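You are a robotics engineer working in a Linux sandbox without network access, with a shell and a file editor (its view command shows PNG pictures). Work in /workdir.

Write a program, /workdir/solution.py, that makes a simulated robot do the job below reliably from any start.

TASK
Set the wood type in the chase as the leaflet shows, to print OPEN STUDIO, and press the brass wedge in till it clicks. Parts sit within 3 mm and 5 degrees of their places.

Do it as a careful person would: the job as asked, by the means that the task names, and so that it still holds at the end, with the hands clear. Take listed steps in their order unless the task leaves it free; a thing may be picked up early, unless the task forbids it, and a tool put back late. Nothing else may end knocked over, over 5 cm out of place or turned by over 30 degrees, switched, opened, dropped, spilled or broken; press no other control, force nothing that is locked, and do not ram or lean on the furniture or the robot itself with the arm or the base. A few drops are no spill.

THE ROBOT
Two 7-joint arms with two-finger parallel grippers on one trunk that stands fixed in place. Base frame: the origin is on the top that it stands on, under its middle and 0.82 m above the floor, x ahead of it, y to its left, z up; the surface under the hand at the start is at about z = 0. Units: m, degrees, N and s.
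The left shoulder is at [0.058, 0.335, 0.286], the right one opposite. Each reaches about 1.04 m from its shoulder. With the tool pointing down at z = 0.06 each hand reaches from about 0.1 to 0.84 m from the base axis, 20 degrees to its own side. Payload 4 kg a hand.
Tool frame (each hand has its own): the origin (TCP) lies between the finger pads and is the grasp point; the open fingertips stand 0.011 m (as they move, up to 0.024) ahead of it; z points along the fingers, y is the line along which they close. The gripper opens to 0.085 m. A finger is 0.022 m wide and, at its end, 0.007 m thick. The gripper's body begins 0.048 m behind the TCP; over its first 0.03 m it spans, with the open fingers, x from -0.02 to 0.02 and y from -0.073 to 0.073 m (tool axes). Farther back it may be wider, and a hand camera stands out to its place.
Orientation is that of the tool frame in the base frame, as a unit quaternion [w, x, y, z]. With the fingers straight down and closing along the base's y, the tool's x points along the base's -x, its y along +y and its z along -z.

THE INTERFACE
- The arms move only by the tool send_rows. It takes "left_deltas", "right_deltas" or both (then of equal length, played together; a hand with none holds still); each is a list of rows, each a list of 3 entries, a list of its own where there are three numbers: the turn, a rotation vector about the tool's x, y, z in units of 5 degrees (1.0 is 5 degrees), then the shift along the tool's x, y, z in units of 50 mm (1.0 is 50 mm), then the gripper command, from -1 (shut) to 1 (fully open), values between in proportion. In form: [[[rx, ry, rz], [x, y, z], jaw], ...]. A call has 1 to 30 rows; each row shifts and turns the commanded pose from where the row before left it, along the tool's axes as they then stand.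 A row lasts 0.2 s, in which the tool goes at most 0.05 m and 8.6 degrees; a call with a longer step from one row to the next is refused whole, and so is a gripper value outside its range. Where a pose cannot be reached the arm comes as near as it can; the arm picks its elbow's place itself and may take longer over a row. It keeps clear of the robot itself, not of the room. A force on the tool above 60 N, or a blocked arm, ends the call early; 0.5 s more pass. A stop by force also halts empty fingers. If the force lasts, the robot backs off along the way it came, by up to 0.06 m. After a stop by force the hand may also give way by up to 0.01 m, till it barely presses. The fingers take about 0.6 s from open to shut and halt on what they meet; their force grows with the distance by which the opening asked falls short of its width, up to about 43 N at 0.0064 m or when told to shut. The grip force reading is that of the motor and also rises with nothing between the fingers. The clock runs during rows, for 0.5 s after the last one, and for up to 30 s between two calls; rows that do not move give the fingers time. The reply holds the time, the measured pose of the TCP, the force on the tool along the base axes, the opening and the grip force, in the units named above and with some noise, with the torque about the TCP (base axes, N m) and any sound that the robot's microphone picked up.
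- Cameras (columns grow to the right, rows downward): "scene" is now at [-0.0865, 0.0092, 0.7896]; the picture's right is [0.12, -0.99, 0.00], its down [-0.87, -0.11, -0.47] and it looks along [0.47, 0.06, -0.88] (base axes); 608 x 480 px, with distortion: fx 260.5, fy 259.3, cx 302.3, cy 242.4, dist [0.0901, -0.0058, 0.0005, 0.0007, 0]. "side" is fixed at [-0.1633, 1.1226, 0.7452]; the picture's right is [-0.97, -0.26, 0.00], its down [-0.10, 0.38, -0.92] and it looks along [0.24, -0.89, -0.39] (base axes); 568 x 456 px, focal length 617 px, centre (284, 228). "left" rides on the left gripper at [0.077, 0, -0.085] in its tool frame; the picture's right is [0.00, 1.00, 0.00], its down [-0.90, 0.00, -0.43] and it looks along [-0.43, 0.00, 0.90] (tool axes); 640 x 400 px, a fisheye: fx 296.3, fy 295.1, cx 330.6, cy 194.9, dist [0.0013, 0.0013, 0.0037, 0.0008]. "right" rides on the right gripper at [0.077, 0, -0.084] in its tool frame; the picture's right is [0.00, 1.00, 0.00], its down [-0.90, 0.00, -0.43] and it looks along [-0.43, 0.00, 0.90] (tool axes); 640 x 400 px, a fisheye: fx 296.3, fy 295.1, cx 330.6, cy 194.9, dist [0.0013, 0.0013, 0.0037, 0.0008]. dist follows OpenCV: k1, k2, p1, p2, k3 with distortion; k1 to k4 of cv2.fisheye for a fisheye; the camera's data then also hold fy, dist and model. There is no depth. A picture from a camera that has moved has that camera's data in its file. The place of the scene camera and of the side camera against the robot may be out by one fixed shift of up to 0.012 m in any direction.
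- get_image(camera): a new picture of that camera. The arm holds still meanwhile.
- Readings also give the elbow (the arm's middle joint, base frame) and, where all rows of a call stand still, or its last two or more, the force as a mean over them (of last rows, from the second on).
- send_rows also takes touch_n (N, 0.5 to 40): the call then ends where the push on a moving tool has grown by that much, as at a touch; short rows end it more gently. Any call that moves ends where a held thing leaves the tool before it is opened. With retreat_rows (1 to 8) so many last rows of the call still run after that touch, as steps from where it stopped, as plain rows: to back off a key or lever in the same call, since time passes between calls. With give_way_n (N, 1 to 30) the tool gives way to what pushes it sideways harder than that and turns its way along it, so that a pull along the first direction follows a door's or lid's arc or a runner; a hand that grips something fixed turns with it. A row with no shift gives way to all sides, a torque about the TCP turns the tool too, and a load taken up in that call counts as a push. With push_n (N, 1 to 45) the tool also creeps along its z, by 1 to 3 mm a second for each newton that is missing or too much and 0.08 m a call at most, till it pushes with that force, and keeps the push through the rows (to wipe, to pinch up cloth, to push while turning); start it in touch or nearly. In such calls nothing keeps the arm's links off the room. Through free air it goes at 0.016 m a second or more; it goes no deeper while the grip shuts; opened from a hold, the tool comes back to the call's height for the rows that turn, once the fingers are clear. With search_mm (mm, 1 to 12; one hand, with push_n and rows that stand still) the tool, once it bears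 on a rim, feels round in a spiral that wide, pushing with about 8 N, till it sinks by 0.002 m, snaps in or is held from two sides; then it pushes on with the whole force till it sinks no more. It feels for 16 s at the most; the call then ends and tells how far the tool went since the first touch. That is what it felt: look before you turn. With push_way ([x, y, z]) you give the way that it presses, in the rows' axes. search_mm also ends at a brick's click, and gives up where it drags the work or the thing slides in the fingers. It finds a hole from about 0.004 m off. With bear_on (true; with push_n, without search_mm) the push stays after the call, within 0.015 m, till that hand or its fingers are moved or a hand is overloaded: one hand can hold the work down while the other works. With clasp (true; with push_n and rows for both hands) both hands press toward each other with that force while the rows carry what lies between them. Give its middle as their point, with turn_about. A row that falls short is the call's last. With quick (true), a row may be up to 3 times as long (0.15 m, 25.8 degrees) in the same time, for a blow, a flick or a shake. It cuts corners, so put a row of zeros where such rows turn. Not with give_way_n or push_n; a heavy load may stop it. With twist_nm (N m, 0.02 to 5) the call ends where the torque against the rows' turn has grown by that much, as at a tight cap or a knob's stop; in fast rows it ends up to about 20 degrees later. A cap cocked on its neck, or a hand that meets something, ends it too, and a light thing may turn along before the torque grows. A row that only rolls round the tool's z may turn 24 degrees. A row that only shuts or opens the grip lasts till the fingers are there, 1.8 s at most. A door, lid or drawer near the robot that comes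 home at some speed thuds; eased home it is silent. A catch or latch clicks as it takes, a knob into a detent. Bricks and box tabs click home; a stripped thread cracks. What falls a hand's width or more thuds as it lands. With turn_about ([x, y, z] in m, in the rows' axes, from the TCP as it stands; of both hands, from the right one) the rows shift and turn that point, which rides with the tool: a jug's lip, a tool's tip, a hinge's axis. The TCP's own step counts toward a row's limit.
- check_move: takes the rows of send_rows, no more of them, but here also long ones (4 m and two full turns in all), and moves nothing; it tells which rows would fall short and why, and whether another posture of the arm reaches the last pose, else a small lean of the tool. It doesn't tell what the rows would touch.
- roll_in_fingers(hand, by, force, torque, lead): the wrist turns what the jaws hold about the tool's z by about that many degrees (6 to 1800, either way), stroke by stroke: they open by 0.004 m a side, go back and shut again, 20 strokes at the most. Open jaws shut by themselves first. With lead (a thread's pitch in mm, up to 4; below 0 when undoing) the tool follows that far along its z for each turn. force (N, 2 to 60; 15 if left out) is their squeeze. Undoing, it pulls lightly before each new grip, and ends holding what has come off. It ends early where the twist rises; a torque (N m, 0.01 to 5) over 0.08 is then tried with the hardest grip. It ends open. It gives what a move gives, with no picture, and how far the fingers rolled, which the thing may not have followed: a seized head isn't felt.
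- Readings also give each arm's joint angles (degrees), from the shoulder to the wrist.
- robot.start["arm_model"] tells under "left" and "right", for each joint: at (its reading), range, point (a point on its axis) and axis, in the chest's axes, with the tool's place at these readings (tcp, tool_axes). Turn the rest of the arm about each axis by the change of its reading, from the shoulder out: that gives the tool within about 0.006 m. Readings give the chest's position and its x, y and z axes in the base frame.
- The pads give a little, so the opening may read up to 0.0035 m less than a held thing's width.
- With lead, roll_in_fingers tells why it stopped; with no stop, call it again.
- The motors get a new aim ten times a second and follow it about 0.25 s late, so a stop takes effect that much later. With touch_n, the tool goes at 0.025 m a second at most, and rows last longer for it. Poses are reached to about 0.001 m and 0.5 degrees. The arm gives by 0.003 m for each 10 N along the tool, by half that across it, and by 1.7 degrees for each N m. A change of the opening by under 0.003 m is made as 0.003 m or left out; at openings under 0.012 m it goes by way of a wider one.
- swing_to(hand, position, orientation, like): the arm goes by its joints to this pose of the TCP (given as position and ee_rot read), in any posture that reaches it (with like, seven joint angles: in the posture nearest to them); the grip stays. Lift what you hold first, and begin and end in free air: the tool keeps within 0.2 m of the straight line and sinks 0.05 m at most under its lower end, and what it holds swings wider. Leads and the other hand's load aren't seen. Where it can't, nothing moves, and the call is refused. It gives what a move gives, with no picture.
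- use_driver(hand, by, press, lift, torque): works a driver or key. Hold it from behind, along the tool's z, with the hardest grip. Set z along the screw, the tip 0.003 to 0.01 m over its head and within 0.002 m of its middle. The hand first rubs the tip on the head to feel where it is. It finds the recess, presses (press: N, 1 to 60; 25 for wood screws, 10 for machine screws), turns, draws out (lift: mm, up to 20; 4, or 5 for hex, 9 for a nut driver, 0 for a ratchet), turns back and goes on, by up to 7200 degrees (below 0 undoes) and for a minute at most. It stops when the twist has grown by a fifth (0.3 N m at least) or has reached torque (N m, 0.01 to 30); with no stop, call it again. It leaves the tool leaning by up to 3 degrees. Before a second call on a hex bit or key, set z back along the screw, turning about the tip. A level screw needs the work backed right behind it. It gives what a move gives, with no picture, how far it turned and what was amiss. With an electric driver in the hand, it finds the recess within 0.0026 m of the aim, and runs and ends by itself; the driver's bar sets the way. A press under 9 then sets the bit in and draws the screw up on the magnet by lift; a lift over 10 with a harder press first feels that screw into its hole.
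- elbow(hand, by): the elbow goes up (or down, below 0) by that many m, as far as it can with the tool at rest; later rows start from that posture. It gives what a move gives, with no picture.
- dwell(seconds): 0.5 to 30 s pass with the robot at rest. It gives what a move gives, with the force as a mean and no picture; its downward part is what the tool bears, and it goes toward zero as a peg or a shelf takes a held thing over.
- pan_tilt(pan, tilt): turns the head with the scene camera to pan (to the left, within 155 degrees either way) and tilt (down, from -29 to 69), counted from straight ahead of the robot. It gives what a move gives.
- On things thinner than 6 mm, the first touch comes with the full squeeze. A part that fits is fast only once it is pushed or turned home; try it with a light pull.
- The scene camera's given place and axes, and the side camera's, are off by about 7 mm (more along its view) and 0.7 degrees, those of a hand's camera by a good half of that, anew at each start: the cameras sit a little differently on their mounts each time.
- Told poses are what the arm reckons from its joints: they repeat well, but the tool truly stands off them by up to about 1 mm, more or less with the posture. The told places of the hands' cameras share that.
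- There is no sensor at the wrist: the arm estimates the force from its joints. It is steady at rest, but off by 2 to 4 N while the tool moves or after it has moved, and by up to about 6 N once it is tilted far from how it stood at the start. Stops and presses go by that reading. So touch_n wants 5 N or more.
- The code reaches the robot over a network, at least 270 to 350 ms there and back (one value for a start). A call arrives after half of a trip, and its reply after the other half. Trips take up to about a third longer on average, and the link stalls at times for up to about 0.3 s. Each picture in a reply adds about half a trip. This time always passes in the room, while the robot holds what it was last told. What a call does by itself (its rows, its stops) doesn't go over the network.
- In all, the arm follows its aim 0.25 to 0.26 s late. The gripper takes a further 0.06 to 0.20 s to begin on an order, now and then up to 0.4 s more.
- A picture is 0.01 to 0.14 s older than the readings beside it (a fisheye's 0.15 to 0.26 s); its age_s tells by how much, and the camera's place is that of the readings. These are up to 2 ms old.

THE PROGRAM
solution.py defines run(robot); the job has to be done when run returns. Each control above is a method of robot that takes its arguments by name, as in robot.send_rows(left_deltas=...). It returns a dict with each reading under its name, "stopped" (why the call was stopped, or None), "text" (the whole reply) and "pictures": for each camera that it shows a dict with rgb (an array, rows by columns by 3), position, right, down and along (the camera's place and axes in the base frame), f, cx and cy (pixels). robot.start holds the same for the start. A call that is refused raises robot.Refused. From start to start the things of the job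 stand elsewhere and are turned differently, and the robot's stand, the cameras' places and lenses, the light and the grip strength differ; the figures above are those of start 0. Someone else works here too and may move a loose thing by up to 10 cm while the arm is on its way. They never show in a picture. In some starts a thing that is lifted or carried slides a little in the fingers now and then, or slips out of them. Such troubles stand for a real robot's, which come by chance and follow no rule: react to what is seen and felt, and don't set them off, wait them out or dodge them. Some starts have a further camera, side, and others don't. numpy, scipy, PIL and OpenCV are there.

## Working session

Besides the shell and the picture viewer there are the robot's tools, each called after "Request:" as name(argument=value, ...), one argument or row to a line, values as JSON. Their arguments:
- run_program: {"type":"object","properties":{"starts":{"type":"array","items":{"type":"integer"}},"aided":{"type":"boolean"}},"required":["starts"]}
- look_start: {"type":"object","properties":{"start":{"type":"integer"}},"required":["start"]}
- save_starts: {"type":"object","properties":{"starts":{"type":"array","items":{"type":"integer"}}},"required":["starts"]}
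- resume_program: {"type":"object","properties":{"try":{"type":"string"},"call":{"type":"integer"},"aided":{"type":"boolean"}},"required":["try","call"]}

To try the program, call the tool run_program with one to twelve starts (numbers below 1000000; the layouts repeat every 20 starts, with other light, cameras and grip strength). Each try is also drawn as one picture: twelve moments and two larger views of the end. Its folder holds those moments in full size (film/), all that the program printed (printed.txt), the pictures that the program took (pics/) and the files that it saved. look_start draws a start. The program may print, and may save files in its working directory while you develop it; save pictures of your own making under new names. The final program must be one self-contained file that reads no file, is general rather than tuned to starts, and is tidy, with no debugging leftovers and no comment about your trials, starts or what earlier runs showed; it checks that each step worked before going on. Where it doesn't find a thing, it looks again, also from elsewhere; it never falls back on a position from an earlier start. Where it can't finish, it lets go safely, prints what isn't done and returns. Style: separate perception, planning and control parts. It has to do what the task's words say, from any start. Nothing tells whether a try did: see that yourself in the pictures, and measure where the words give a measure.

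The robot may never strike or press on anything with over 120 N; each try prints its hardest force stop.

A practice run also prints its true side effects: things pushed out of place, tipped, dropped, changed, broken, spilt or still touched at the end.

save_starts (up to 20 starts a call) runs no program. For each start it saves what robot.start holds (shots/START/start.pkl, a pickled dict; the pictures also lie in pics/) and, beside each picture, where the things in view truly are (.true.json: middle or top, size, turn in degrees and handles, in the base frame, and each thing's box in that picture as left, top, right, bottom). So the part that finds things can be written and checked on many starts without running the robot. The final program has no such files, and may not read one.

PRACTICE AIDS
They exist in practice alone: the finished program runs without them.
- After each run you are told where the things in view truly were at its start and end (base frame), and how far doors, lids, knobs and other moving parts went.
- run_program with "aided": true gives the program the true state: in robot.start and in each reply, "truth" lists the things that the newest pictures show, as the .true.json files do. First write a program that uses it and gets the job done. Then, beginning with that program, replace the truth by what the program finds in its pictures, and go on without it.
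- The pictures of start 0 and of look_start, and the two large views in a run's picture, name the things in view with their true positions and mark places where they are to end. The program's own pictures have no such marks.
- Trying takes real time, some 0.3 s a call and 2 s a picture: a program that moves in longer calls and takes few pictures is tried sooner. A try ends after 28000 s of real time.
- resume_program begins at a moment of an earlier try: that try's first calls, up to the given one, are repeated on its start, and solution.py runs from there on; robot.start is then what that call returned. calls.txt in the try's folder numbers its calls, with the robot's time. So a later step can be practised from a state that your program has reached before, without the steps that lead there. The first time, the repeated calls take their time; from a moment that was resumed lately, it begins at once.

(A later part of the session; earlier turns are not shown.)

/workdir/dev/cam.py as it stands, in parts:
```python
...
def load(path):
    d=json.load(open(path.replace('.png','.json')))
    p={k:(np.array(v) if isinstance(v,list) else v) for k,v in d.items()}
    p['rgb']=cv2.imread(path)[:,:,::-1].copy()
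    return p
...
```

View /workdir/pics/a.png

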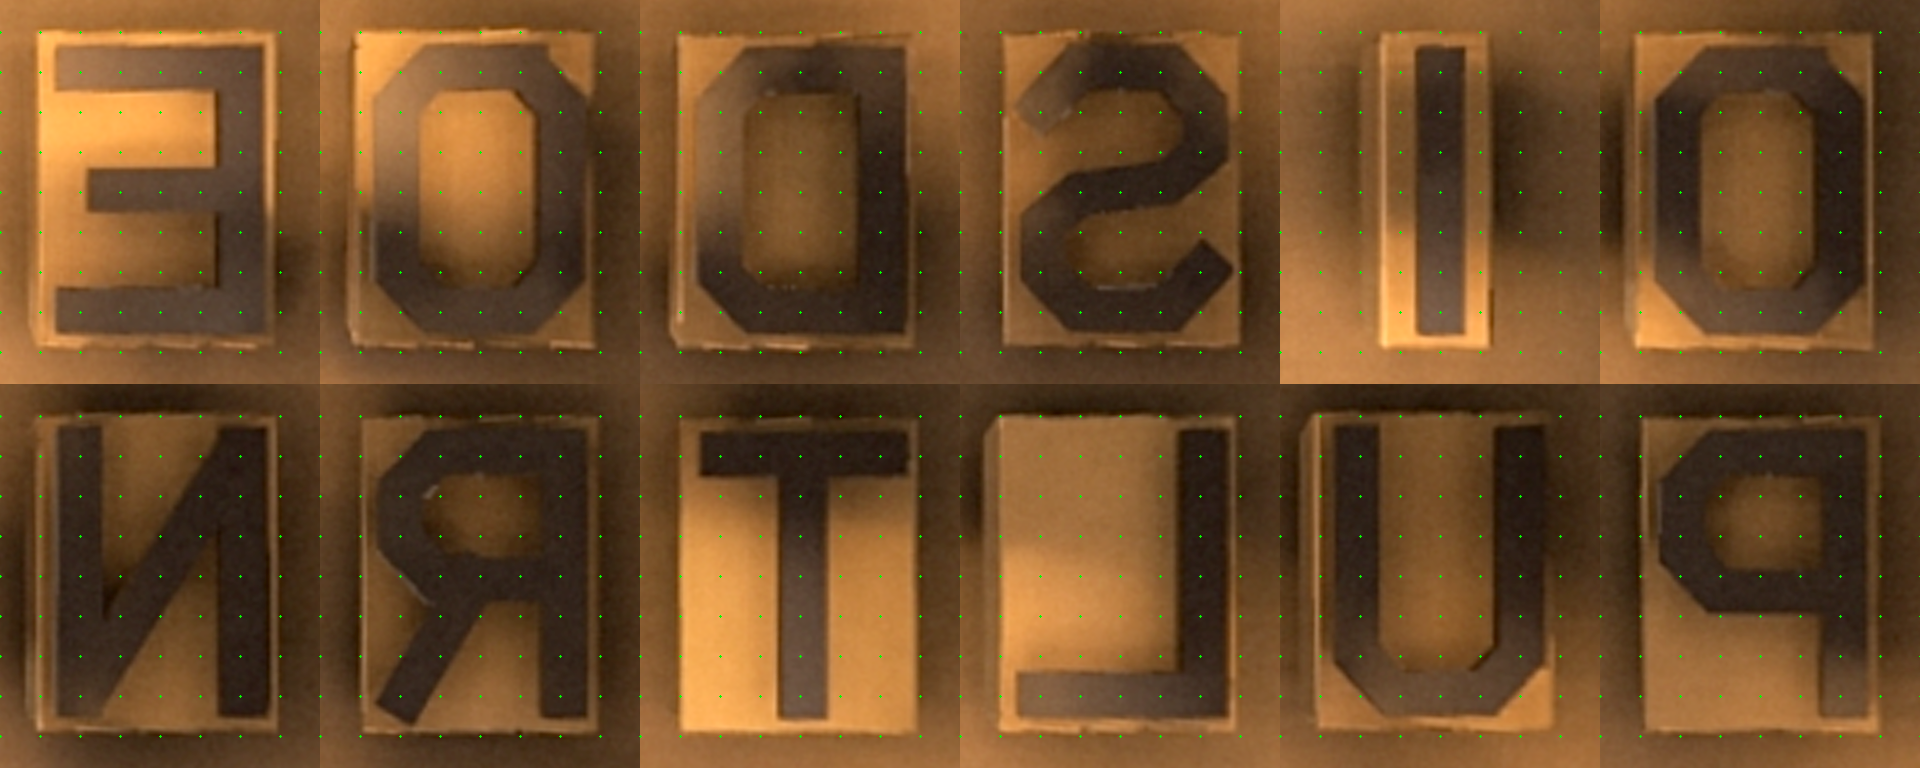

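```bash
cd /workdir/dev; cat > p0_head.py <<'E'
"""Set wood type in a chase to print OPEN STUDIO and lock it with the brass wedge.

Lengths are in metres and angles in radians unless a name says otherwise.  A pose is a 4 x 4
matrix.  Every part has its own frame: origin in the middle of its foot, x along the line of
type (to the right), y toward the head of the letters, z up.
"""
import itertools
import re
from dataclasses import dataclass

import cv2
import numpy as np
from scipy.spatial import ConvexHull
from scipy.spatial.transform import Rotation

MM = 1e-3
DEG = np.pi / 180


# ======================================================================================
# Geometry
# ======================================================================================

def pose(position=(0, 0, 0), rotation=None):
    matrix = np.eye(4)
    matrix[:3, 3] = position
    if rotation is not None:
        matrix[:3, :3] = rotation
    return matrix


def shift(x=0.0, y=0.0, z=0.0):
    return pose((x, y, z))


def turn(x=0.0, y=0.0, z=0.0):
    return pose(rotation=Rotation.from_rotvec([x, y, z]).as_matrix())


def nudge(step):
    """The pose of a shift and a rotation vector, given as six numbers."""
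    return shift(*step[:3]) @ turn(*step[3:])


def step_between(start, end):
    """The six numbers that lead from one pose to another, in the axes of the first."""
    change = inverse(start) @ end
    return np.r_[change[:3, 3], Rotation.from_matrix(change[:3, :3]).as_rotvec()]


def inverse(matrix):
    return pose(-matrix[:3, :3].T @ matrix[:3, 3], matrix[:3, :3].T)


def transform(matrix, points):
    return np.asarray(points, float) @ matrix[:3, :3].T + matrix[:3, 3]


def heading(matrix):
    return np.arctan2(matrix[1, 0], matrix[0, 0])


def tilt(matrix):
    return np.arccos(np.clip(matrix[2, 2], -1, 1))


def level(matrix, height):
    """The same place and heading, standing upright at the given height."""
    return shift(*matrix[:2, 3], height) @ turn(z=heading(matrix))


def unit(vectors):
    return vectors / np.maximum(np.linalg.norm(vectors, axis=-1, keepdims=True), 1e-12)


def rectangle(width, depth, x=0.0, y=0.0):
    return np.array([[-1, -1], [1, -1], [1, 1], [-1, 1]]) * [width / 2, depth / 2] + [x, y]


E
cat > p1_shapes.py <<'E'
# ======================================================================================
# The things of the job: solid models, and the layout that the leaflet shows
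# ======================================================================================

HIDDEN, BOARD, WOOD, INK, IRON, STEEL, RED, BROWN, BRASS = range(9)
LOG_COLOUR = np.log([[100, 100, 100], [150, 95, 55], [175, 113, 48], [65, 47, 39], [80, 61, 51],
                     [185, 139, 98], [215, 45, 25], [160, 64, 28], [195, 122, 26]])

BOARD_TOP = 26 * MM
BED = 4 * MM                    # the bed of the chase and the top of its walls, over its foot
WALL_TOP = 15 * MM
INSIDE = np.array([166, 118]) * MM
FINGER_WIDTH = 22 * MM
FINGER_THICKNESS = 7 * MM

STROKE = 5.6
GLYPHS = {  # middle lines of the strokes in mm, mirrored as they are seen on the blocks
    "O": [[(5.2, 15.2), (10.2, 10.2), (10.2, -10.2), (5.2, -15.2), (-5.2, -15.2),
           (-10.2, -10.2), (-10.2, 10.2), (-5.2, 15.2), (5.2, 15.2)]],
    "P": [[(10.2, -18), (10.2, 15.2), (-5.2, 15.2), (-10.2, 10.2), (-10.2, 3), (-5.2, -2),
           (10.2, -2)]],
    "E": [[(-13, 15.2), (10.2, 15.2), (10.2, -15.2), (-13, -15.2)], [(-9, 0), (10.2, 0)]],
    "N": [[(-10.2, 18), (-10.2, -18)], [(10.2, 18), (10.2, -18)], [(-10.2, -16.2), (10.2, 16.2)]],
    "S": [[(-11.6, 8.8), (-5.2, 15.2), (5.2, 15.2), (10.2, 10.2), (10.2, 5), (6.2, 1.1),
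           (-6.2, -1.1), (-10.2, -5), (-10.2, -10.2), (-5.2, -15.2), (5.2, -15.2), (11.6, -8.8)]],
    "T": [[(-13, 15.2), (13, 15.2)], [(0, 15.2), (0, -18)]],
    "U": [[(-10.2, 18), (-10.2, -10.2), (-5.2, -15.2), (5.2, -15.2), (10.2, -10.2), (10.2, 18)]],
    "D": [[(10.2, 15.2), (10.2, -15.2), (-5.2, -15.2), (-10.2, -10.2), (-10.2, 10.2),
           (-5.2, 15.2), (10.2, 15.2)]],
    "I": [[(0, 18), (0, -18)]],
    "L": [[(10.2, 18), (10.2, -15.2), (-13, -15.2)]],
    "R": [[(10.2, -18), (10.2, 15.2), (-5.2, 15.2), (-10.2, 10.2), (-10.2, 4.5), (-5.2, -0.5),
           (10.2, -0.5)], [(0, -0.5), (-10.7, -17.3)]],
}


class Solid:
    """A convex solid of one material, lofted through outlines given as (corners, height) in mm."""

    def __init__(self, material, *outlines):
        self.material = material
        rings = [np.c_[corners, np.full(len(corners), height)] * MM for corners, height in outlines]
        self.corners = np.concatenate(rings)
        self.planes = np.unique(np.round(ConvexHull(self.corners).equations, 7), axis=0)
        self.edges = [edge for ring in rings for edge in zip(ring, np.roll(ring, -1, axis=0))]
        self.edges += [edge for low, high in zip(rings, rings[1:]) for edge in zip(low, high)]

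    def depth(self, origin, rays):
        """How far each ray runs till it enters the solid; infinity where it misses."""
        slope = rays @ self.planes[:, :3].T
        gap = -(self.planes[:, :3] @ origin + self.planes[:, 3])
        cut = gap / np.where(np.abs(slope) < 1e-12, 1e-12, slope)
        enter = np.where(slope <= -1e-12, cut, 0).max(axis=1)
        leave = np.where(slope > -1e-12, cut, np.inf).min(axis=1)
        return np.where(enter < leave, enter, np.inf)


def prism(material, corners, low, high):
    return Solid(material, (corners, low), (corners, high))


class Shape:
    """A thing made of solids, with points along its edges for matching it to pictures.

    key is the material that marks it out against the material ground; size is that of its
    body without any relief, and symmetric tells that a half turn leaves it the same.
    """

    def __init__(self, name, solids, size, key, ground, symmetric=False, spacing=1.5):
        self.name, self.solids, self.key, self.ground = name, solids, key, ground
        self.size, self.symmetric = np.array(size) * MM, symmetric
        corners = np.concatenate([solid.corners for solid in solids])
        self.height = corners[:, 2].max()
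        self.middle = (corners.min(axis=0) + corners.max(axis=0)) / 2
        self.radius = np.linalg.norm(corners - self.middle, axis=1).max()
        points, tangents = [], []
        for start, end in (edge for solid in solids for edge in solid.edges):
            count = int(np.linalg.norm(end - start) / (spacing * MM)) - 1
            for share in np.arange(1, count + 1) / (count + 1) if count > 0 else ():
                points.append(start + share * (end - start))
                tangents.append(unit(end - start))
        self.points, self.tangents = np.array(points), np.array(tangents)


def stroke_outlines(line):
    """The four corners of each straight piece of a stroke, mitred where pieces meet."""
    line = np.array(line, float)
    normals = unit(np.diff(line, axis=0)) @ [[0, 1], [-1, 0]]
    closed = np.allclose(line[0], line[-1])
    before = np.vstack([normals[-1 if closed else 0], normals])
    after = np.vstack([normals, normals[0 if closed else -1]])
    mitre = (before + after) / (1 + (before * after).sum(axis=1, keepdims=True)) * STROKE / 2
    left, right = line + mitre, line - mitre
    return [np.array([left[i], left[i + 1], right[i + 1], right[i]]) for i in range(len(normals))]


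def letter_shape(letter):
    width = 14 if letter == "I" else 30
    solids = [prism(WOOD, rectangle(width, 40), 0, 20)]
    solids += [prism(INK, corners, 20, 23) for line in GLYPHS[letter]
               for corners in stroke_outlines(line)]
    return Shape(letter, solids, (width, 40, 20), INK, WOOD, symmetric=letter in "OISN")


def chase_shape():
    solids = [prism(STEEL, rectangle(226, 178), 0, 4), prism(RED, rectangle(50, 8, 0, 67), 14.5, 15.1)]
    for width, depth, x, y in ((198, 16, 0, 67), (198, 16, 0, -67), (16, 150, 91, 0), (16, 150, -91, 0)):
        foot = rectangle(width, depth, x, y)
        solids.append(Solid(IRON, (foot, 4), (foot, 13.5), (rectangle(width - 3, depth - 3, x, y), 15)))
    return Shape("chase", solids, (226, 178, 15), IRON, STEEL, spacing=3)


def spacing_shape(name, width, depth):
    solids = [prism(BROWN, rectangle(width, depth), 0, 19)]
    return Shape(name, solids, (width, depth, 19), BROWN, BOARD, symmetric=True)


def wedge_shape():
    body = rectangle(164, 20)
    solids = [Solid(BRASS, (rectangle(160, 16), 0), (body, 4), (body, 12)),
              prism(BRASS, rectangle(56, 8), 12, 22.5)]
    return Shape("wedge", solids, (164, 20, 12), BRASS, BOARD, symmetric=True, spacing=2)


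def gripper_shape(opening):
    """The fingers and their links in the tool frame, a little oversize: what they hide."""
    half, tip = opening / MM / 2, fingertip(opening) / MM
    solids = [prism(HIDDEN, rectangle(42, 156), -130, tip - 62)]
    for side in (-1, 1):
        for width, thickness, back in ((24, 9, -1), (28, 18, 17), (42, 50, 36)):
            corners = rectangle(width, thickness, 0, side * (half - 1 + thickness / 2))
            solids.append(prism(HIDDEN, corners, tip - 62, tip - back))
    return Shape("gripper", solids, (42, 156, 0), HIDDEN, HIDDEN, spacing=1000)


def fingertip(opening):
    """How far the fingertips stand ahead of the tool's origin; they swing on links."""
    link = 57.15 * MM
    return 24.4 * MM - link + np.sqrt(link ** 2 - (opening / 2 - 6 * MM) ** 2)


LETTERS = [letter_shape(letter) for letter in GLYPHS]
CHASE = chase_shape()
SPACER = spacing_shape("spacer", 44, 40)
STRIP = spacing_shape("strip", 165, 16)
WEDGE = wedge_shape()
SHAPES = {shape.name: shape for shape in LETTERS + [SPACER, STRIP, WEDGE]}

# The leaflet's lines, from the red mark toward the robot; each is set from right to left.
LINES = (("O", "P", "E", "N", "spacer"), ("strip",), ("S", "T", "U", "D", "I", "O"), ("wedge",))


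E
cat > p2_vision.py <<'E'
# ======================================================================================
# Perception: pictures, edge matching and template search
# ======================================================================================

@dataclass(eq=False)
class Body:
    shape: Shape
    pose: np.ndarray

    @property
    def middle(self):
        return transform(self.pose, self.shape.middle)


def cast(origin, rays, bodies):
    """The depth and the material that each ray meets first."""
    depth, material = np.full(len(rays), np.inf), np.full(len(rays), BOARD)
    for body in bodies:
        toward = body.middle - origin
        near = np.flatnonzero(toward @ toward - (rays @ toward) ** 2 < body.shape.radius ** 2)
        if len(near) == 0:
            continue
        start, local = transform(inverse(body.pose), origin), rays[near] @ body.pose[:3, :3]
        for solid in body.shape.solids:
            entry = solid.depth(start, local)
            first = entry < depth[near]
            depth[near[first]], material[near[first]] = entry[first], solid.material
    return depth, material


def contrast_weights(inner, outer):
    """Weights of the log colours that tell one material from another, hue before brightness."""
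    change = LOG_COLOUR[outer] - LOG_COLOUR[inner]
    weights = change - 0.7 * change.mean(axis=-1, keepdims=True)
    return weights / np.maximum((weights * change).sum(axis=-1, keepdims=True), 1e-6)


class View:
    """One picture with its camera model and whatever of the robot hides a part of it."""

    def __init__(self, picture, mount=None, tool=None, opening=None):
        self.lens = picture
        self.rgb = np.asarray(picture["rgb"], np.float32)
        axes = np.stack([picture["right"], picture["down"], picture["along"]], axis=1)
        self.told = pose(picture["position"], Rotation.from_matrix(axes).as_matrix())
        self.pose = self.told if mount is None else self.told @ mount
        self.tool = tool
        self.screens = [] if tool is None else [Body(gripper_shape(opening), tool)]

    @property
    def eye(self):
        return self.pose[:3, 3]

    def project(self, points, camera=None):
        camera, lens = self.pose if camera is None else camera, self.lens
        x, y, z = np.moveaxis((points - camera[:3, 3]) @ camera[:3, :3], -1, 0)
        if lens.get("model") == "fisheye":
            radius = np.hypot(x, y) + 1e-12
            angle = np.arctan2(radius, z)
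            scale = angle * np.polyval([*lens["dist"][::-1], 1], angle ** 2) / radius
            x, y = x * scale, y * scale
        else:
            k1, k2, p1, p2, k3 = lens.get("dist", np.zeros(5))
            x, y = x / np.maximum(z, 1e-3), y / np.maximum(z, 1e-3)
            r2 = np.minimum(x * x + y * y, 4)
            scale = np.polyval([k3, k2, k1, 1], r2)
            x, y = (x * scale + 2 * p1 * x * y + p2 * (r2 + 2 * x * x),
                    y * scale + 2 * p2 * x * y + p1 * (r2 + 2 * y * y))
        return np.stack([lens["cx"] + lens["f"] * x, lens["cy"] + lens.get("fy", lens["f"]) * y], -1)

    def covers(self, pixels, margin=4):
        rows, columns = self.rgb.shape[:2]
        inside = ((pixels >= margin) & (pixels < [columns - margin, rows - margin])).all(axis=-1)
        if self.lens.get("model") == "fisheye":
            off_axis = np.linalg.norm(pixels - [self.lens["cx"], self.lens["cy"]], axis=-1)
            inside &= off_axis < 1.05 * self.lens["f"]
        return inside

    def colours(self, pixels):
        """The colours at an array of rows by columns of picture positions."""
        pixels = pixels.astype(np.float32)
        return cv2.remap(self.rgb, pixels[..., 0], pixels[..., 1], cv2.INTER_LINEAR,
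                         borderMode=cv2.BORDER_REPLICATE)

    def sees(self, points):
        """Which points lie in the picture, clear of the fingers."""
        rays = unit(points - self.eye)
        return self.covers(self.project(points)) & np.isinf(cast(self.eye, rays, self.screens)[0])


@dataclass
class Edges:
    """Edge points of a body (in its frame) and where a picture shows them, across the edge."""
    view: View
    points: np.ndarray
    pixels: np.ndarray
    normals: np.ndarray
    expected: int

    def misfit(self, body_pose, camera=None):
        shown = self.view.project(transform(body_pose, self.points), camera)
        return ((shown - self.pixels) * self.normals).sum(axis=1)


def match_edges(view, body, others, reach):
    """Find, within reach pixels, the body's edges at which two materials should meet."""
    local = body.shape.points
    points, tangents = transform(body.pose, local), body.shape.tangents @ body.pose[:3, :3].T
    rays, distance = unit(points - view.eye), np.linalg.norm(points - view.eye, axis=1)
    across = unit(np.cross(rays, tangents))
    pixels = view.project(points)
    bodies = [body, *others, *view.screens]

    def meets(chosen, offset):
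        return cast(view.eye, unit(rays[chosen] + across[chosen] * offset / view.lens["f"]), bodies)

    chosen = np.flatnonzero(view.covers(pixels))
    (depth_in, inner), (depth_out, outer) = meets(chosen, -0.1), meets(chosen, 0.1)
    usable = ((inner != outer) & (np.minimum(inner, outer) > HIDDEN)
              & ~(np.isin(inner, (WOOD, BOARD)) & np.isin(outer, (WOOD, BOARD)))
              & (np.abs(np.minimum(depth_in, depth_out) - distance[chosen]) < 0.7 * MM))
    chosen, inner, outer = chosen[usable], inner[usable], outer[usable]
    clean = (meets(chosen, -1.8)[1] == inner) & (meets(chosen, 1.8)[1] == outer)
    chosen, weights = chosen[clean], contrast_weights(inner[clean], outer[clean])
    if len(chosen) == 0:
        return Edges(view, np.zeros((0, 3)), np.zeros((0, 2)), np.zeros((0, 2)), 0)

    points, pixels = points[chosen], pixels[chosen]
    along = unit(view.project(points + tangents[chosen] * MM) - pixels)
    normals = along @ [[0, 1], [-1, 0]]
    normals *= np.sign(((view.project(points + across[chosen] * MM) - pixels) * normals).sum(axis=1))[:, None]
    steps = np.arange(-reach - 1.5, reach + 1.6, 0.5)
    line = pixels[:, None] + steps[:, None] * normals[:, None]
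    profile = sum(view.colours(line + side * along[:, None]) for side in (-1, 0, 1)) / 3 + 4
    change = (profile[:, 4:] - profile[:, :-4]) / profile.mean(axis=1, keepdims=True)
    response, steps = (change * weights[:, None]).sum(axis=2), steps[2:-2]
    peak = np.argmax((response * np.exp(-0.4 * (steps / reach) ** 2))[:, 1:-1], axis=1) + 1
    before, top, after = (response[np.arange(len(peak)), peak + side] for side in (-1, 0, 1))
    offset = steps[peak] + np.clip(0.25 * (before - after) / np.minimum(before - 2 * top + after, -1e-6), -0.5, 0.5)
    found = top > 0.12
    return Edges(view, local[chosen][found], (pixels + normals * offset[:, None])[found],
                 normals[found], len(chosen))


def robust_solve(misfit, values, spread, scale):
    """Gauss-Newton steps on misfit (pixels), outliers weighted down, values held to 0 +- spread."""
    for _ in range(4):
        errors = misfit(values)
        slopes = np.stack([misfit(values + step) - errors for step in np.eye(len(values)) * 1e-5], 1) / 1e-5
        weighted = slopes.T / (1 + (errors / scale) ** 2) ** 2 / (4 * scale) ** 2
        values = values - np.linalg.solve(weighted @ slopes + np.diag(spread ** -2.0),
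                                          weighted @ errors + values / spread ** 2)
    return values


def freedom(x, y, z, roll, pitch, yaw):
    """How far a pose may be off in its own axes, given in mm and degrees."""
    return np.maximum([x * MM, y * MM, z * MM, roll * DEG, pitch * DEG, yaw * DEG], 1e-6)


STANDING = freedom(8, 8, 0.4, 0, 0, 12)
ANY_WAY = freedom(8, 8, 6, 15, 15, 12)


def fit_body(views, body, others, spread=STANDING, reach=8):
    """Fit a body to pictures; gives the fitted body and the share of its edges that agree."""
    values = np.zeros(6)
    for window in [size for size in (16, 8, 4) if size <= reach] + [2, 2]:
        fitted = Body(body.shape, body.pose @ nudge(values))
        matches = [match_edges(view, fitted, others, window) for view in views]
        if sum(len(edges.points) for edges in matches) < 20:
            return body, 0.0

        def misfit(trial):
            return np.concatenate([edges.misfit(body.pose @ nudge(trial)) for edges in matches])

        values = robust_solve(misfit, values, spread, window / 2.5)
    support = (np.abs(misfit(values)) < 0.8).sum() / sum(edges.expected for edges in matches)
    return Body(body.shape, body.pose @ nudge(values)), support


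def fit_mount(views, chase, others):
    """How a hand camera sits on its mount, from pictures of the chase taken from several sides."""
    values = np.zeros(12)
    spread = np.r_[freedom(5, 5, 5, 0.6, 0.6, 0.6), freedom(15, 15, 0.3, 0.1, 0.1, 5)]
    for window in (16, 8, 4, 2, 2):
        fitted = Body(CHASE, chase.pose @ nudge(values[6:]))
        for view in views:
            view.pose = view.told @ nudge(values[:6])
        matches = [match_edges(view, fitted, others, window) for view in views]

        def misfit(trial):
            mount, place = nudge(trial[:6]), chase.pose @ nudge(trial[6:])
            return np.concatenate([edges.misfit(place, edges.view.told @ mount) for edges in matches])

        values = robust_solve(misfit, values, spread, window / 2.5)
    support = (np.abs(misfit(values)) < 1.0).sum() / max(sum(edges.expected for edges in matches), 1)
    return nudge(values[:6]), Body(CHASE, chase.pose @ nudge(values[6:])), support


def grid(width, depth, cell):
    """Points of a flat grid about the origin, rows along y and columns along x."""
    x, y = ((np.arange(count) - (count - 1) / 2) * cell for count in
            (2 * round(width / cell / 2) + 1, 2 * round(depth / cell / 2) + 1))
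    return np.stack([*np.meshgrid(x, y), np.zeros((len(y), len(x)))], axis=-1)


def key_contrast(view, shape, points):
    """How much more the picture looks like the shape's key material than its ground, at points."""
    weights = contrast_weights(shape.ground, shape.key)
    return (np.log(view.colours(view.project(points)) + 4) @ weights).astype(np.float32)


def template(shape, cell):
    """The key material of a shape as seen from straight above."""
    border = 0 if shape.key in (INK, IRON) else 16 * MM
    points = grid(max(shape.size[0], 20 * MM) + border, shape.size[1] + border, cell / 3)
    above = np.array([0, 0, 10.0])
    material = cast(above, unit(points.reshape(-1, 3) - above), [Body(shape, np.eye(4))])[1]
    mask = (material == shape.key).reshape(points.shape[:2]).astype(np.float32)
    return cv2.GaussianBlur(mask, (0, 0), 2.0)[(len(mask) // 2) % 3::3, (mask.shape[1] // 2) % 3::3]


def search(view, shapes, centre, radius, base, threshold):
    """Rough poses, best first, of upright shapes of one kind that stand at the height base."""
    kind = shapes[0]
    cell = 3 * MM if kind is CHASE else 1.5 * MM if kind.key == INK else 2 * MM
    height = base + (kind.height / 2 if kind.key in (BROWN, BRASS) else kind.height - MM)
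    side = 2 * (radius + kind.radius + 10 * MM)
    points = grid(side, side, cell) + [centre[0], centre[1], height]
    picture = key_contrast(view, kind, points)
    clear = view.sees(points.reshape(-1, 3)).reshape(picture.shape)
    if not clear.any():
        return []
    picture[~clear] = np.median(picture[clear])
    middle = len(picture) // 2
    templates = [template(shape, cell) for shape in shapes]
    hits = []
    for yaw in np.arange(0, 360, 10 if kind.radius < 40 * MM else 4):
        spin = cv2.getRotationMatrix2D((middle, middle), float(yaw), 1)
        turned = cv2.warpAffine(picture, spin, picture.shape, borderMode=cv2.BORDER_REPLICATE)
        for shape, pattern in zip(shapes, templates):
            if shape.symmetric and yaw >= 180:
                continue
            score = cv2.matchTemplate(turned, pattern, cv2.TM_CCOEFF_NORMED)
            peaks = (score > threshold) & (score == cv2.dilate(score, np.ones((9, 9))))
            for row, column in zip(*np.nonzero(peaks)):
                window = turned[row:row + pattern.shape[0], column:column + pattern.shape[1]]
                x, y = (np.array([column, row]) - (np.array(score.shape[::-1]) - 1) / 2) * cell
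                if np.hypot(x, y) < radius and window.std() > 0.3 * pattern.std():
                    place = shift(centre[0], centre[1], base) @ turn(z=yaw * DEG) @ shift(x, y)
                    hits.append((score[row, column], Body(shape, place)))
    return sorted(hits, key=lambda hit: -hit[0])


E
cat > t_common.py <<'E'
import sys,glob,pickle,time,json,os
sys.path.insert(0,'/workdir/dev')
for f in sorted(glob.glob('/workdir/dev/p[0-9]_*.py')): exec(compile(open(f).read(),f,'exec'))
from cam import load
np.set_printoptions(precision=2,suppress=True,linewidth=170)
CAMT=pose((0.077,0,-0.0845),np.array([[0,-0.9026,-0.4305],[1,0,0],[0,-0.4305,0.9026]]))
def hview(path,mount=None,opening=0.0853):
    p=load(path); v=View(p); return View(p,mount,v.told@inverse(CAMT),opening)
def show(v,bodies,sc=2,reach=2,crop=None,others=()):
    im=cv2.resize((255*(v.rgb/255)**0.75).astype('uint8'),None,fx=sc,fy=sc,interpolation=cv2.INTER_CUBIC)
    for b in bodies:
        e=match_edges(v,b,[o for o in list(bodies)+list(others) if o is not b],reach)
        if not len(e.points): continue
        r=e.misfit(b.pose)
        for q,k in zip((v.project(transform(b.pose,e.points))+.5)*sc-.5,r):
            cv2.circle(im,tuple(np.round(q*16).astype(int)),12,(0,255,0) if abs(k)<.8 else (0,80,255),-1,shift=4)
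    if crop is not None: im=im[crop[1]*sc:crop[3]*sc,crop[0]*sc:crop[2]*sc]
    return im[:,:,::-1]
def wire(v,b,im,sc):
    im=np.ascontiguousarray(im)
    for q in (v.project(transform(b.pose,b.shape.points))+.5)*sc-.5: cv2.circle(im,tuple(np.round(q*16).astype(int)),8,(255,255,0),-1,shift=4)
    return im
def txt(T): return f"{T[:3,3]*1e3} yaw {heading(T)/DEG:.2f} tilt {tilt(T)/DEG:.1f}"
E
cat > t1.py <<'E'
from t_common import *
d='/workdir/runs/004_start0/pics/'
V=[hview(d+n+'_right.png') for n in '041 056 058 063'.split()]
t=time.time()
mount,ch,s=fit_mount(V,Body(CHASE,shift(.292,-.016,.026)@turn(z=-91*DEG)),[])
print(time.time()-t,step_between(np.eye(4),mount)*[1e3,1e3,1e3,57.3,57.3,57.3],txt(ch.pose),s)
for n in '039 044 046 048 051 053 060 065 066'.split():
    b,s=fit_body([hview(d+n+'_right.png',mount)],ch,[],freedom(5,5,2,0,0,3)); print(n,txt(b.pose),round(s,2))
L=['EODS','IONR','TLUP']
names='070 072 074 077 079 082 084 086 089 091 093 096'.split()
B=[Body(SHAPES[L[i][j]],ch.pose@shift(-0.155-0.065*j,-0.072+0.072*i)) for i in range(3) for j in range(4)]
B+=[Body(SPACER,ch.pose@shift(.175,.07)),Body(STRIP,ch.pose@shift(.26,-.005)),Body(WEDGE,ch.pose@shift(.26,-.07))]
for n,b in list(zip(names,B))+[('102',B[12]),('107',B[13]),('109',B[13]),('112',B[13]),('107',B[14]),('109',B[14]),('112',B[14]),('104',B[14])]:
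    v=hview(d+n+'_right.png',mount); t=time.time()
    f,s=fit_body([v],b,[o for o in B if o is not b]+[ch],ANY_WAY if b.shape.key==INK else STANDING); print(n,b.shape.name,step_between(b.pose,f.pose)*[1e3,1e3,1e3,57.3,57.3,57.3],round(s,2),round(time.time()-t,2))
v=hview(d+'098_right.png',mount); t=time.time()
hits=search(v,LETTERS,(0.3,0.24),0.2,0.026,0.5); print(time.time()-t,len(hits))
done=[]
for s,b in hits:
    if all(np.linalg.norm(b.middle-o.middle)>0.02 for o in done): done.append(b); print(b.shape.name,round(s,2),txt(b.pose),[(h.shape.name,round(float(k),2)) for k,h in hits if np.linalg.norm(b.middle-h.middle)<0.01 and h.shape is not b.shape][:1])
pickle.dump((mount,ch.pose),open('m004.pkl','wb'))
a=[show(hview(d+n+'_right.png',mount),B+[ch]) for n in ('082','112')]
cv2.imwrite('../pics/a.png',np.vstack([a[0][:560],a[1][:560]]))
E
python3 t1.py
```

```text
0.34183692932128906 [-1.08 -2.48  0.32 -0.09  0.12  0.11] [289.43 -12.14  26.  ] yaw -92.05 tilt 0.0 0.9114406779661017
039 [289.39 -12.27  26.25] yaw -92.11 tilt 0.0 0.83
044 [289.41 -12.02  26.14] yaw -92.12 tilt 0.0 0.74
046 [289.27 -12.88  25.82] yaw -91.83 tilt 0.0 0.77
048 [289.62 -12.64  26.12] yaw -92.08 tilt 0.0 0.75
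051 [288.96 -12.37  25.95] yaw -92.10 tilt 0.0 0.86
053 [289.17 -12.61  26.03] yaw -91.98 tilt 0.0 0.76
060 [289.41 -12.11  25.81] yaw -92.21 tilt 0.0 0.85
065 [289.15 -12.29  26.15] yaw -92.02 tilt 0.0 0.85
066 [289.19 -12.21  26.26] yaw -92.11 tilt 0.0 0.87
070 E [-0.17  0.68  0.89  0.42  0.51  0.01] 0.97 0.03
072 O [-0.34  0.67  1.62 -0.04  0.4   0.31] 0.85 0.03
074 D [ 0.4   0.59  0.97  0.22 -0.72  0.34] 0.88 0.03
077 S [ 0.25  0.62  1.33 -0.79  0.77 -0.36] 0.91 0.03
079 I [ 0.9   0.17  0.05 -0.47 -0.86 -0.16] 1.0 0.02
082 O [ 0.28  0.34  1.   -0.4  -0.55  0.02] 0.91 0.03
084 N [ 1.21  0.2   0.51 -1.88 -1.7  -0.21] 0.91 0.03
086 R [ 1.2   0.3   1.36 -1.9  -2.28 -0.38] 0.89 0.03
089 T [0.38 0.56 0.29 0.73 1.39 0.04] 1.0 0.02
091 L [ 0.75  0.73  0.67  0.51 -0.34  0.05] 1.0 0.02
093 U [ 0.91  0.93  0.19  0.36 -1.63 -0.12] 0.86 0.03
096 P [0.36 1.09 1.3  1.3  0.25 0.3 ] 0.86 0.03
102 spacer [ 1.04 -0.68 -0.04 -0.   -0.    0.23] 0.58 0.02
107 strip [ 0.24 -0.87  0.04  0.   -0.   -0.13] 0.76 0.03
109 strip [ 0.69  0.08  0.09 -0.   -0.   -0.  ] 0.84 0.03
112 strip [ 0.75  0.31 -0.02  0.   -0.    0.09] 0.65 0.03
107 wedge [ 0.43 -1.35  0.   -0.    0.    0.23] 0.92 0.03
109 wedge [ 0.84 -0.54 -0.04  0.    0.    0.38] 0.7 0.02
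112 wedge [ 0.75  0.48  0.03 -0.   -0.    0.13] 0.93 0.03
104 wedge [-0.97 -1.39  0.    0.    0.   -0.01] 0.88 0.03
0.7459053993225098 1043
T 0.94 [367.5 139.5  26. ] yaw -90.00 tilt 0.0 [('L', 0.75)]
O 0.93 [225. 210.  26.] yaw 90.00 tilt 0.0 [('D', 0.86)]
L 0.92 [369.  205.5  26. ] yaw -90.00 tilt 0.0 [('E', 0.65)]
D 0.91 [228.  274.5  26. ] yaw -90.00 tilt 0.0 [('O', 0.85)]
U 0.9 [372. 270.  26.] yaw -90.00 tilt 0.0 [('D', 0.68)]
E 0.89 [223.5 145.5  26. ] yaw -90.00 tilt 0.0 [('L', 0.63)]
O 0.85 [297. 207.  26.] yaw 90.00 tilt 0.0 [('D', 0.81)]
I 0.84 [324. 114.  26.] yaw 90.00 tilt 0.0 [('T', 0.58)]
L 0.78 [243.   67.5  26. ] yaw 180.00 tilt 0.0 []
L 0.77 [335.39  69.26  26.  ] yaw 80.00 tilt 0.0 []
I 0.76 [295.5 142.5  26. ] yaw 90.00 tilt 0.0 [('N', 0.54)]
I 0.76 [241.5  97.5  26. ] yaw 90.00 tilt 0.0 [('T', 0.56)]
I 0.74 [297.  163.5  26. ] yaw 90.00 tilt 0.0 [('T', 0.51)]
L 0.74 [187.5 129.   26. ] yaw 0.00 tilt 0.0 []
I 0.73 [296.37 115.74  26.  ] yaw 80.00 tilt 0.0 [('T', 0.59)]
L 0.71 [471.07 177.69  26.  ] yaw 30.00 tilt 0.0 [('T', 0.59)]
I 0.71 [246. 117.  26.] yaw 90.00 tilt 0.0 []
L 0.71 [459.46 125.06  26.  ] yaw -10.00 tilt 0.0 [('P', 0.52)]
L 0.69 [222.  124.5  26. ] yaw 90.00 tilt 0.0 []
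L 0.68 [405.64  98.7   26.  ] yaw -170.00 tilt 0.0 []
I 0.68 [286.5  94.5  26. ] yaw 90.00 tilt 0.0 [('T', 0.58)]
L 0.67 [190.42 335.48  26.  ] yaw 80.00 tilt 0.0 []
L 0.67 [493.13 257.5   26.  ] yaw 70.00 tilt 0.0 []
T 0.67 [300.  277.5  26. ] yaw 180.00 tilt 0.0 [('N', 0.52)]
I 0.66 [299.91 230.88  26.  ] yaw 80.00 tilt 0.0 []
L 0.66 [203.9  197.04  26.  ] yaw 20.00 tilt 0.0 []
T 0.65 [429.49 110.55  26.  ] yaw -100.00 tilt 0.0 []
L 0.65 [319.5 238.5  26. ] yaw -90.00 tilt 0.0 []
L 0.65 [193.5 270.   26. ] yaw 0.00 tilt 0.0 []
L 0.64 [372. 177.  26.] yaw -90.00 tilt 0.0 [('T', 0.53)]
L 0.64 [315.   70.5  26. ] yaw 90.00 tilt 0.0 []
L 0.63 [435.05 333.85  26.  ] yaw 110.00 tilt 0.0 []
L 0.62 [286.5  72.   26. ] yaw 90.00 tilt 0.0 []
L 0.62 [197.54 147.3   26.  ] yaw 10.00 tilt 0.0 [('T', 0.54)]
L 0.62 [414.27 329.91  26.  ] yaw 150.00 tilt 0.0 []
L 0.62 [470.24 281.13  26.  ] yaw 30.00 tilt 0.0 [('T', 0.5)]
L 0.62 [377.16 242.94  26.  ] yaw -170.00 tilt 0.0 [('P', 0.53)]
I 0.61 [250.5 153.   26. ] yaw 0.00 tilt 0.0 []
L 0.61 [223.5 235.5  26. ] yaw 0.00 tilt 0.0 [('P', 0.51)]
L 0.61 [261.55 239.63  26.  ] yaw -20.00 tilt 0.0 []
L 0.61 [267.22  80.78  26.  ] yaw 120.00 tilt 0.0 [('E', 0.51)]
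L 0.61 [395.29 136.54  26.  ] yaw -130.00 tilt 0.0 [('T', 0.56)]
L 0.61 [340.29  46.05  26.  ] yaw 10.00 tilt 0.0 []
L 0.61 [218.93  81.19  26.  ] yaw 20.00 tilt 0.0 [('P', 0.63)]
L 0.6 [268.02 325.57  26.  ] yaw 140.00 tilt 0.0 []
L 0.6 [365.74  54.31  26.  ] yaw -140.00 tilt 0.0 []
L 0.6 [190.33 179.54  26.  ] yaw 10.00 tilt 0.0 []
L 0.6 [194.66 239.97  26.  ] yaw 20.00 tilt 0.0 []
T 0.6 [231.35 171.54  26.  ] yaw -80.00 tilt 0.0 [('L', 0.55)]
L 0.59 [352.41 122.62  26.  ] yaw -100.00 tilt 0.0 [('U', 0.56)]
L 0.59 [384.8  289.02  26.  ] yaw -100.00 tilt 0.0 [('T', 0.5)]
T 0.59 [482.   301.46  26.  ] yaw 160.00 tilt 0.0 []
P 0.59 [347.56  89.97  26.  ] yaw -140.00 tilt 0.0 []
L 0.59 [283.5 246.   26. ] yaw 0.00 tilt 0.0 [('P', 0.5)]
T 0.58 [383.78 153.64  26.  ] yaw 170.00 tilt 0.0 [('L', 0.51)]
L 0.58 [217.26  60.91  26.  ] yaw 40.00 tilt 0.0 []
L 0.58 [169.38 348.89  26.  ] yaw 110.00 tilt 0.0 [('P', 0.53)]
L 0.57 [158.94 106.67  26.  ] yaw -30.00 tilt 0.0 []
L 0.57 [218.48 330.53  26.  ] yaw 80.00 tilt 0.0 []
L 0.57 [370.71  74.47  26.  ] yaw -120.00 tilt 0.0 []
T 0.56 [270. 117.  26.] yaw -90.00 tilt 0.0 [('I', 0.68)]
L 0.56 [217.54 256.06  26.  ] yaw 80.00 tilt 0.0 [('P', 0.56)]
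L 0.56 [219.55 298.92  26.  ] yaw 10.00 tilt 0.0 []
T 0.55 [393.15 206.82  26.  ] yaw 170.00 tilt 0.0 [('P', 0.55)]
L 0.55 [315.99 261.55  26.  ] yaw -100.00 tilt 0.0 [('T', 0.51)]
L 0.55 [402.17 161.96  26.  ] yaw -120.00 tilt 0.0 []
I 0.54 [304.5 318.   26. ] yaw 90.00 tilt 0.0 []
L 0.54 [145.73 342.44  26.  ] yaw 160.00 tilt 0.0 []
I 0.54 [375.  325.5  26. ] yaw 90.00 tilt 0.0 []
I 0.53 [339.  145.5  26. ] yaw 0.00 tilt 0.0 [('P', 0.52)]
L 0.53 [195.92 216.28  26.  ] yaw 30.00 tilt 0.0 [('T', 0.52)]
T 0.52 [363.02 103.16  26.  ] yaw 150.00 tilt 0.0 []
L 0.51 [325.61 202.85  26.  ] yaw 140.00 tilt 0.0 []
L 0.5 [239.16 326.88  26.  ] yaw 80.00 tilt 0.0 []
```

View /workdir/pics/a.png

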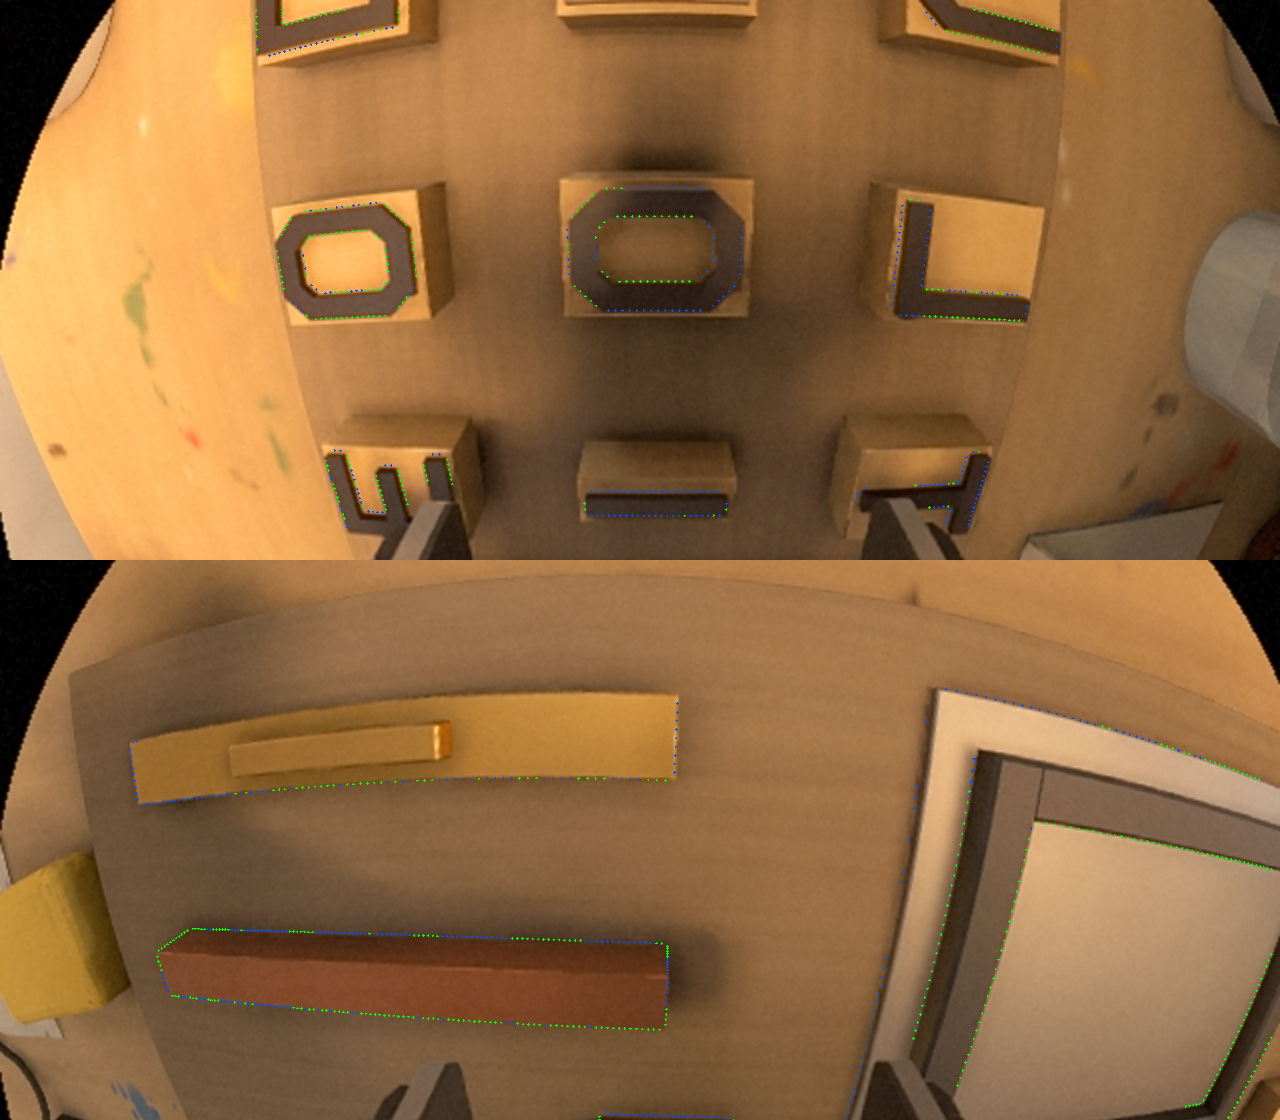

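```bash
cd /workdir/dev; cat > pfit.py <<'E'
from t_common import *
from scipy.optimize import least_squares
from scipy.sparse import lil_matrix
def index(shape,pts):
    """(edge id, share) of points"""
    E=[e for s in shape.solids for e in s.edges]
    A=np.array([e[0] for e in E]);B=np.array([e[1] for e in E]);D=B-A
    t=np.clip(((pts[:,None]-A)*D).sum(2)/np.maximum((D*D).sum(1),1e-12),0,1)
    d=np.linalg.norm(A+t[...,None]*D-pts[:,None],axis=2); j=d.argmin(1)
    return j,t[np.arange(len(pts)),j]
def place(shape,j,t):
    E=np.array([e for s in shape.solids for e in s.edges]); return E[j,0]+t[:,None]*(E[j,1]-E[j,0])
def pfit(build,p0,sig,views,poses,others,vsig=freedom(.5,.5,.5,.1,.1,.1),psig=None,rounds=3,maxd=0.2):
    """build(p)->list of shapes (one per pose)"""
    p0=np.array(p0,float); n=len(p0); nv=len(views); nb=len(poses)
    psig=freedom(0,0,0,0,0,0) if psig is None else psig
    base=[v.pose.copy() for v in views]
    x=np.zeros(n+6*nv+6*nb); S=np.r_[sig,np.tile(vsig,nv),np.tile(psig,nb)]
    for rd in range(rounds):
        shapes=build(p0+x[:n]); B=[Body(s,T@nudge(x[n+6*nv+6*k:][:6])) for k,(s,T) in enumerate(zip(shapes,poses))]
        M=[]
        for i,v in enumerate(views):
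            v.pose=base[i]@nudge(x[n+6*i:][:6])
            for k,b in enumerate(B):
                if np.linalg.norm(b.middle-v.eye)>maxd: continue
                e=match_edges(v,b,[o for o in B if o is not b]+others,4 if rd==0 else 2)
                if len(e.points)>5: M.append((i,k,e,*index(b.shape,e.points)))
        def res(x,shapes):
            r=[]
            for i,k,e,j,t in M:
                e.points=place(shapes[k],j,t)
                r.append(e.misfit(poses[k]@nudge(x[n+6*nv+6*k:][:6]),base[i]@nudge(x[n+6*i:][:6])))
            return np.concatenate(r)
        for it in range(2):
            shapes=build(p0+x[:n]); r=res(x,shapes); J=np.zeros((len(r),len(x)))
            for a in range(len(x)):
                if S[a]<2e-6: continue
                h=0.01 if a<n else 1e-5; y=x.copy(); y[a]+=h
                J[:,a]=(res(y,build(p0+y[:n]) if a<n else shapes)-r)/h
            w=1/(1+(r/(1.5 if rd==0 else .6))**2)/1.0
            x-=np.linalg.solve((J.T*w)@J+np.diag(S**-2.),(J.T*w)@r+x/S**2)
        print('round',rd,len(r),'median',np.median(np.abs(r)),'within .8',(np.abs(r)<.8).mean())
    return p0+x[:n],x[n:n+6*nv].reshape(-1,6)*[1e3,1e3,1e3,57.3,57.3,57.3],B
E
cat > t2.py <<'E'
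from pfit import *
import t_common as C
d='/workdir/runs/004_start0/pics/'
mount,chp=pickle.load(open('m004.pkl','rb')); chp=chp@shift(.0005,.0005)
L='EODSIONRTLUP'
poses=[chp@shift(-0.155-0.065*j,-0.072+0.072*i) for i in range(3) for j in range(4)]
V=[hview(d+n+'_right.png',mount) for n in '070 072 074 077 079 082 084 086 089 091 093 096'.split()]
names='w a b c d top emid ny s0x s0y s1 s2x s2y p1 p2 r1 r2 rl rx ry relief ex'.split()
p0=[5.6,10.2,15.2,5.2,10.2,18,9,16.2,11.6,8.8,5,6.2,1.1,3,-2,4.5,-.5,0,10.7,17.3,20,13]
def build(p):
    w,a,b,c,d,top,emid,ny,s0x,s0y,s1,s2x,s2y,p1,p2,r1,r2,rl,rx,ry,rel,ex=p
    C.STROKE=w
    G={"O":[[(c,b),(a,d),(a,-d),(c,-b),(-c,-b),(-a,-d),(-a,d),(-c,b),(c,b)]],
    "P":[[(a,-top),(a,b),(-c,b),(-a,d),(-a,p1),(-c,p2),(a,p2)]],
    "E":[[(-ex,b),(a,b),(a,-b),(-ex,-b)],[(-emid,0),(a,0)]],
    "N":[[(-a,top),(-a,-top)],[(a,top),(a,-top)],[(-a,-ny),(a,ny)]],
    "S":[[(-s0x,s0y),(-c,b),(c,b),(a,d),(a,s1),(s2x,s2y),(-s2x,-s2y),(-a,-s1),(-a,-d),(-c,-b),(c,-b),(s0x,-s0y)]],
    "T":[[(-ex,b),(ex,b)],[(0,b),(0,-top)]],
    "U":[[(-a,top),(-a,-d),(-c,-b),(c,-b),(a,-d),(a,top)]],
    "D":[[(a,b),(a,-b),(-c,-b),(-a,-d),(-a,d),(-c,b),(a,b)]],
    "I":[[(0,top),(0,-top)]],"L":[[(a,top),(a,-b),(-ex,-b)]],
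    "R":[[(a,-top),(a,b),(-c,b),(-a,d),(-a,r1),(-c,r2),(a,r2)],[(rl,r2),(-rx,-ry)]]}
    out=[]
    for l in L:
        wd=14 if l=='I' else 30
        so=[prism(WOOD,rectangle(wd,40),0,rel)]+[prism(INK,cc,rel,23) for line in G[l] for cc in stroke_outlines(line)]
        out.append(Shape(l,so,(wd,40,20),INK,WOOD))
    return out
p,vn,B=pfit(build,p0,[1.]*len(p0),V,poses,[],vsig=freedom(1,1,1,.2,.2,.2),maxd=0.16)
print(dict(zip(names,np.round(p,2).tolist()))); print(vn.mean(0),vn.std(0))
# spacer, strip, wedge
V=[hview(d+n+'_right.png',mount) for n in '102 104 107 109 112'.split()]
poses=[chp@shift(.175,.07),chp@shift(.26,-.005),chp@shift(.26,-.07)]
names='sw sd h ch tl td wl wd wh wt wi wl0 rl rw rh'.split()
p0=[44,40,19,1,165,16,164,20,12,5,2,2,56,8,22.5]
def build(p):
    sw,sd,h,ch,tl,td,wl,wd,wh,wt,wi,wl0,rl,rw,rh=p
    f=lambda n,w,d_:Shape(n,[Solid(BROWN,(rectangle(w-2*ch,d_-2*ch),0),(rectangle(w,d_),1.5),(rectangle(w,d_),h))],(w,d_,h),BROWN,BOARD)
    return [f('a',sw,sd),f('b',tl,td),Shape('w',[Solid(BRASS,(rectangle(wl-2*wl0,wd-2*wi),0),(rectangle(wl,wd),wt),(rectangle(wl,wd),wh)),prism(BRASS,rectangle(rl,rw),wh,rh)],(1,1,1),BRASS,BOARD)]
p,vn,B=pfit(build,p0,[1.5]*len(p0),V,poses,[],vsig=freedom(1,1,.5,.2,.2,.2),psig=freedom(.3,.3,0,0,0,0),rounds=4)
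print(dict(zip(names,np.round(p,2).tolist()))); print(vn)
a=[]
for f,c in (('004_start0/pics/112_right',(40,40,360,140)),('003_start0/pics/090_left',(240,160,400,340)),('002_start0/pics/021_right',(160,110,480,210))):
    im=cv2.imread('/workdir/runs/'+f+'.png')[c[1]:c[3],c[0]:c[2]]
    a.append(cv2.resize((255*(im/255)**.7).astype('uint8'),None,fx=4,fy=4,interpolation=cv2.INTER_CUBIC))
cv2.imwrite('../pics/a.png',np.hstack([np.vstack([a[0],a[2]])[:720],a[1][::-1,::-1]]))
E
python3 t2.py
```

```text
round 0 3672 median 0.16968336446590554 within .8 0.9675925925925926
round 1 3803 median 0.14189351988641463 within .8 0.9737049697607152
round 2 3797 median 0.13217063502678073 within .8 0.9726099552278115
{'w': 5.45, 'a': 10.15, 'b': 15.24, 'c': 5.6, 'd': 10.39, 'top': 17.94, 'emid': 8.87, 'ny': 16.0, 's0x': 12.01, 's0y': 8.36, 's1': 4.58, 's2x': 5.75, 's2y': 0.77, 'p1': 2.72, 'p2': -2.26, 'r1': 4.16, 'r2': -0.76, 'rl': -0.86, 'rx': 11.13, 'ry': 17.52, 'relief': 19.96, 'ex': 12.86}
[-0.27 -0.43  1.08 -0.06  0.08 -0.03] [0.22 0.29 0.49 0.08 0.06 0.03]
round 0 1432 median 0.48787743934744987 within .8 0.7129888268156425
round 1 1425 median 0.32752185384547083 within .8 0.8308771929824561
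round 2 1420 median 0.328702367899381 within .8 0.8394366197183099
round 3 1419 median 0.32647056736263036 within .8 0.8421423537702607
{'sw': 44.31, 'sd': 41.18, 'h': 18.37, 'ch': 1.0, 'tl': 165.53, 'td': 16.82, 'wl': 163.36, 'wd': 20.36, 'wh': 13.66, 'wt': 5.0, 'wi': 2.0, 'wl0': 2.0, 'rl': 56.0, 'rw': 8.0, 'rh': 22.5}
[[ 0.68 -0.36  0.49  0.    0.05  0.03]
 [ 0.86  0.48  0.24 -0.09  0.1  -0.06]
 [ 0.53 -0.19  0.16  0.06  0.19 -0.11]
 [-0.4  -0.17  0.42 -0.12 -0.01 -0.02]
 [ 0.36  0.28 -0.29  0.01 -0.08  0.08]]
```

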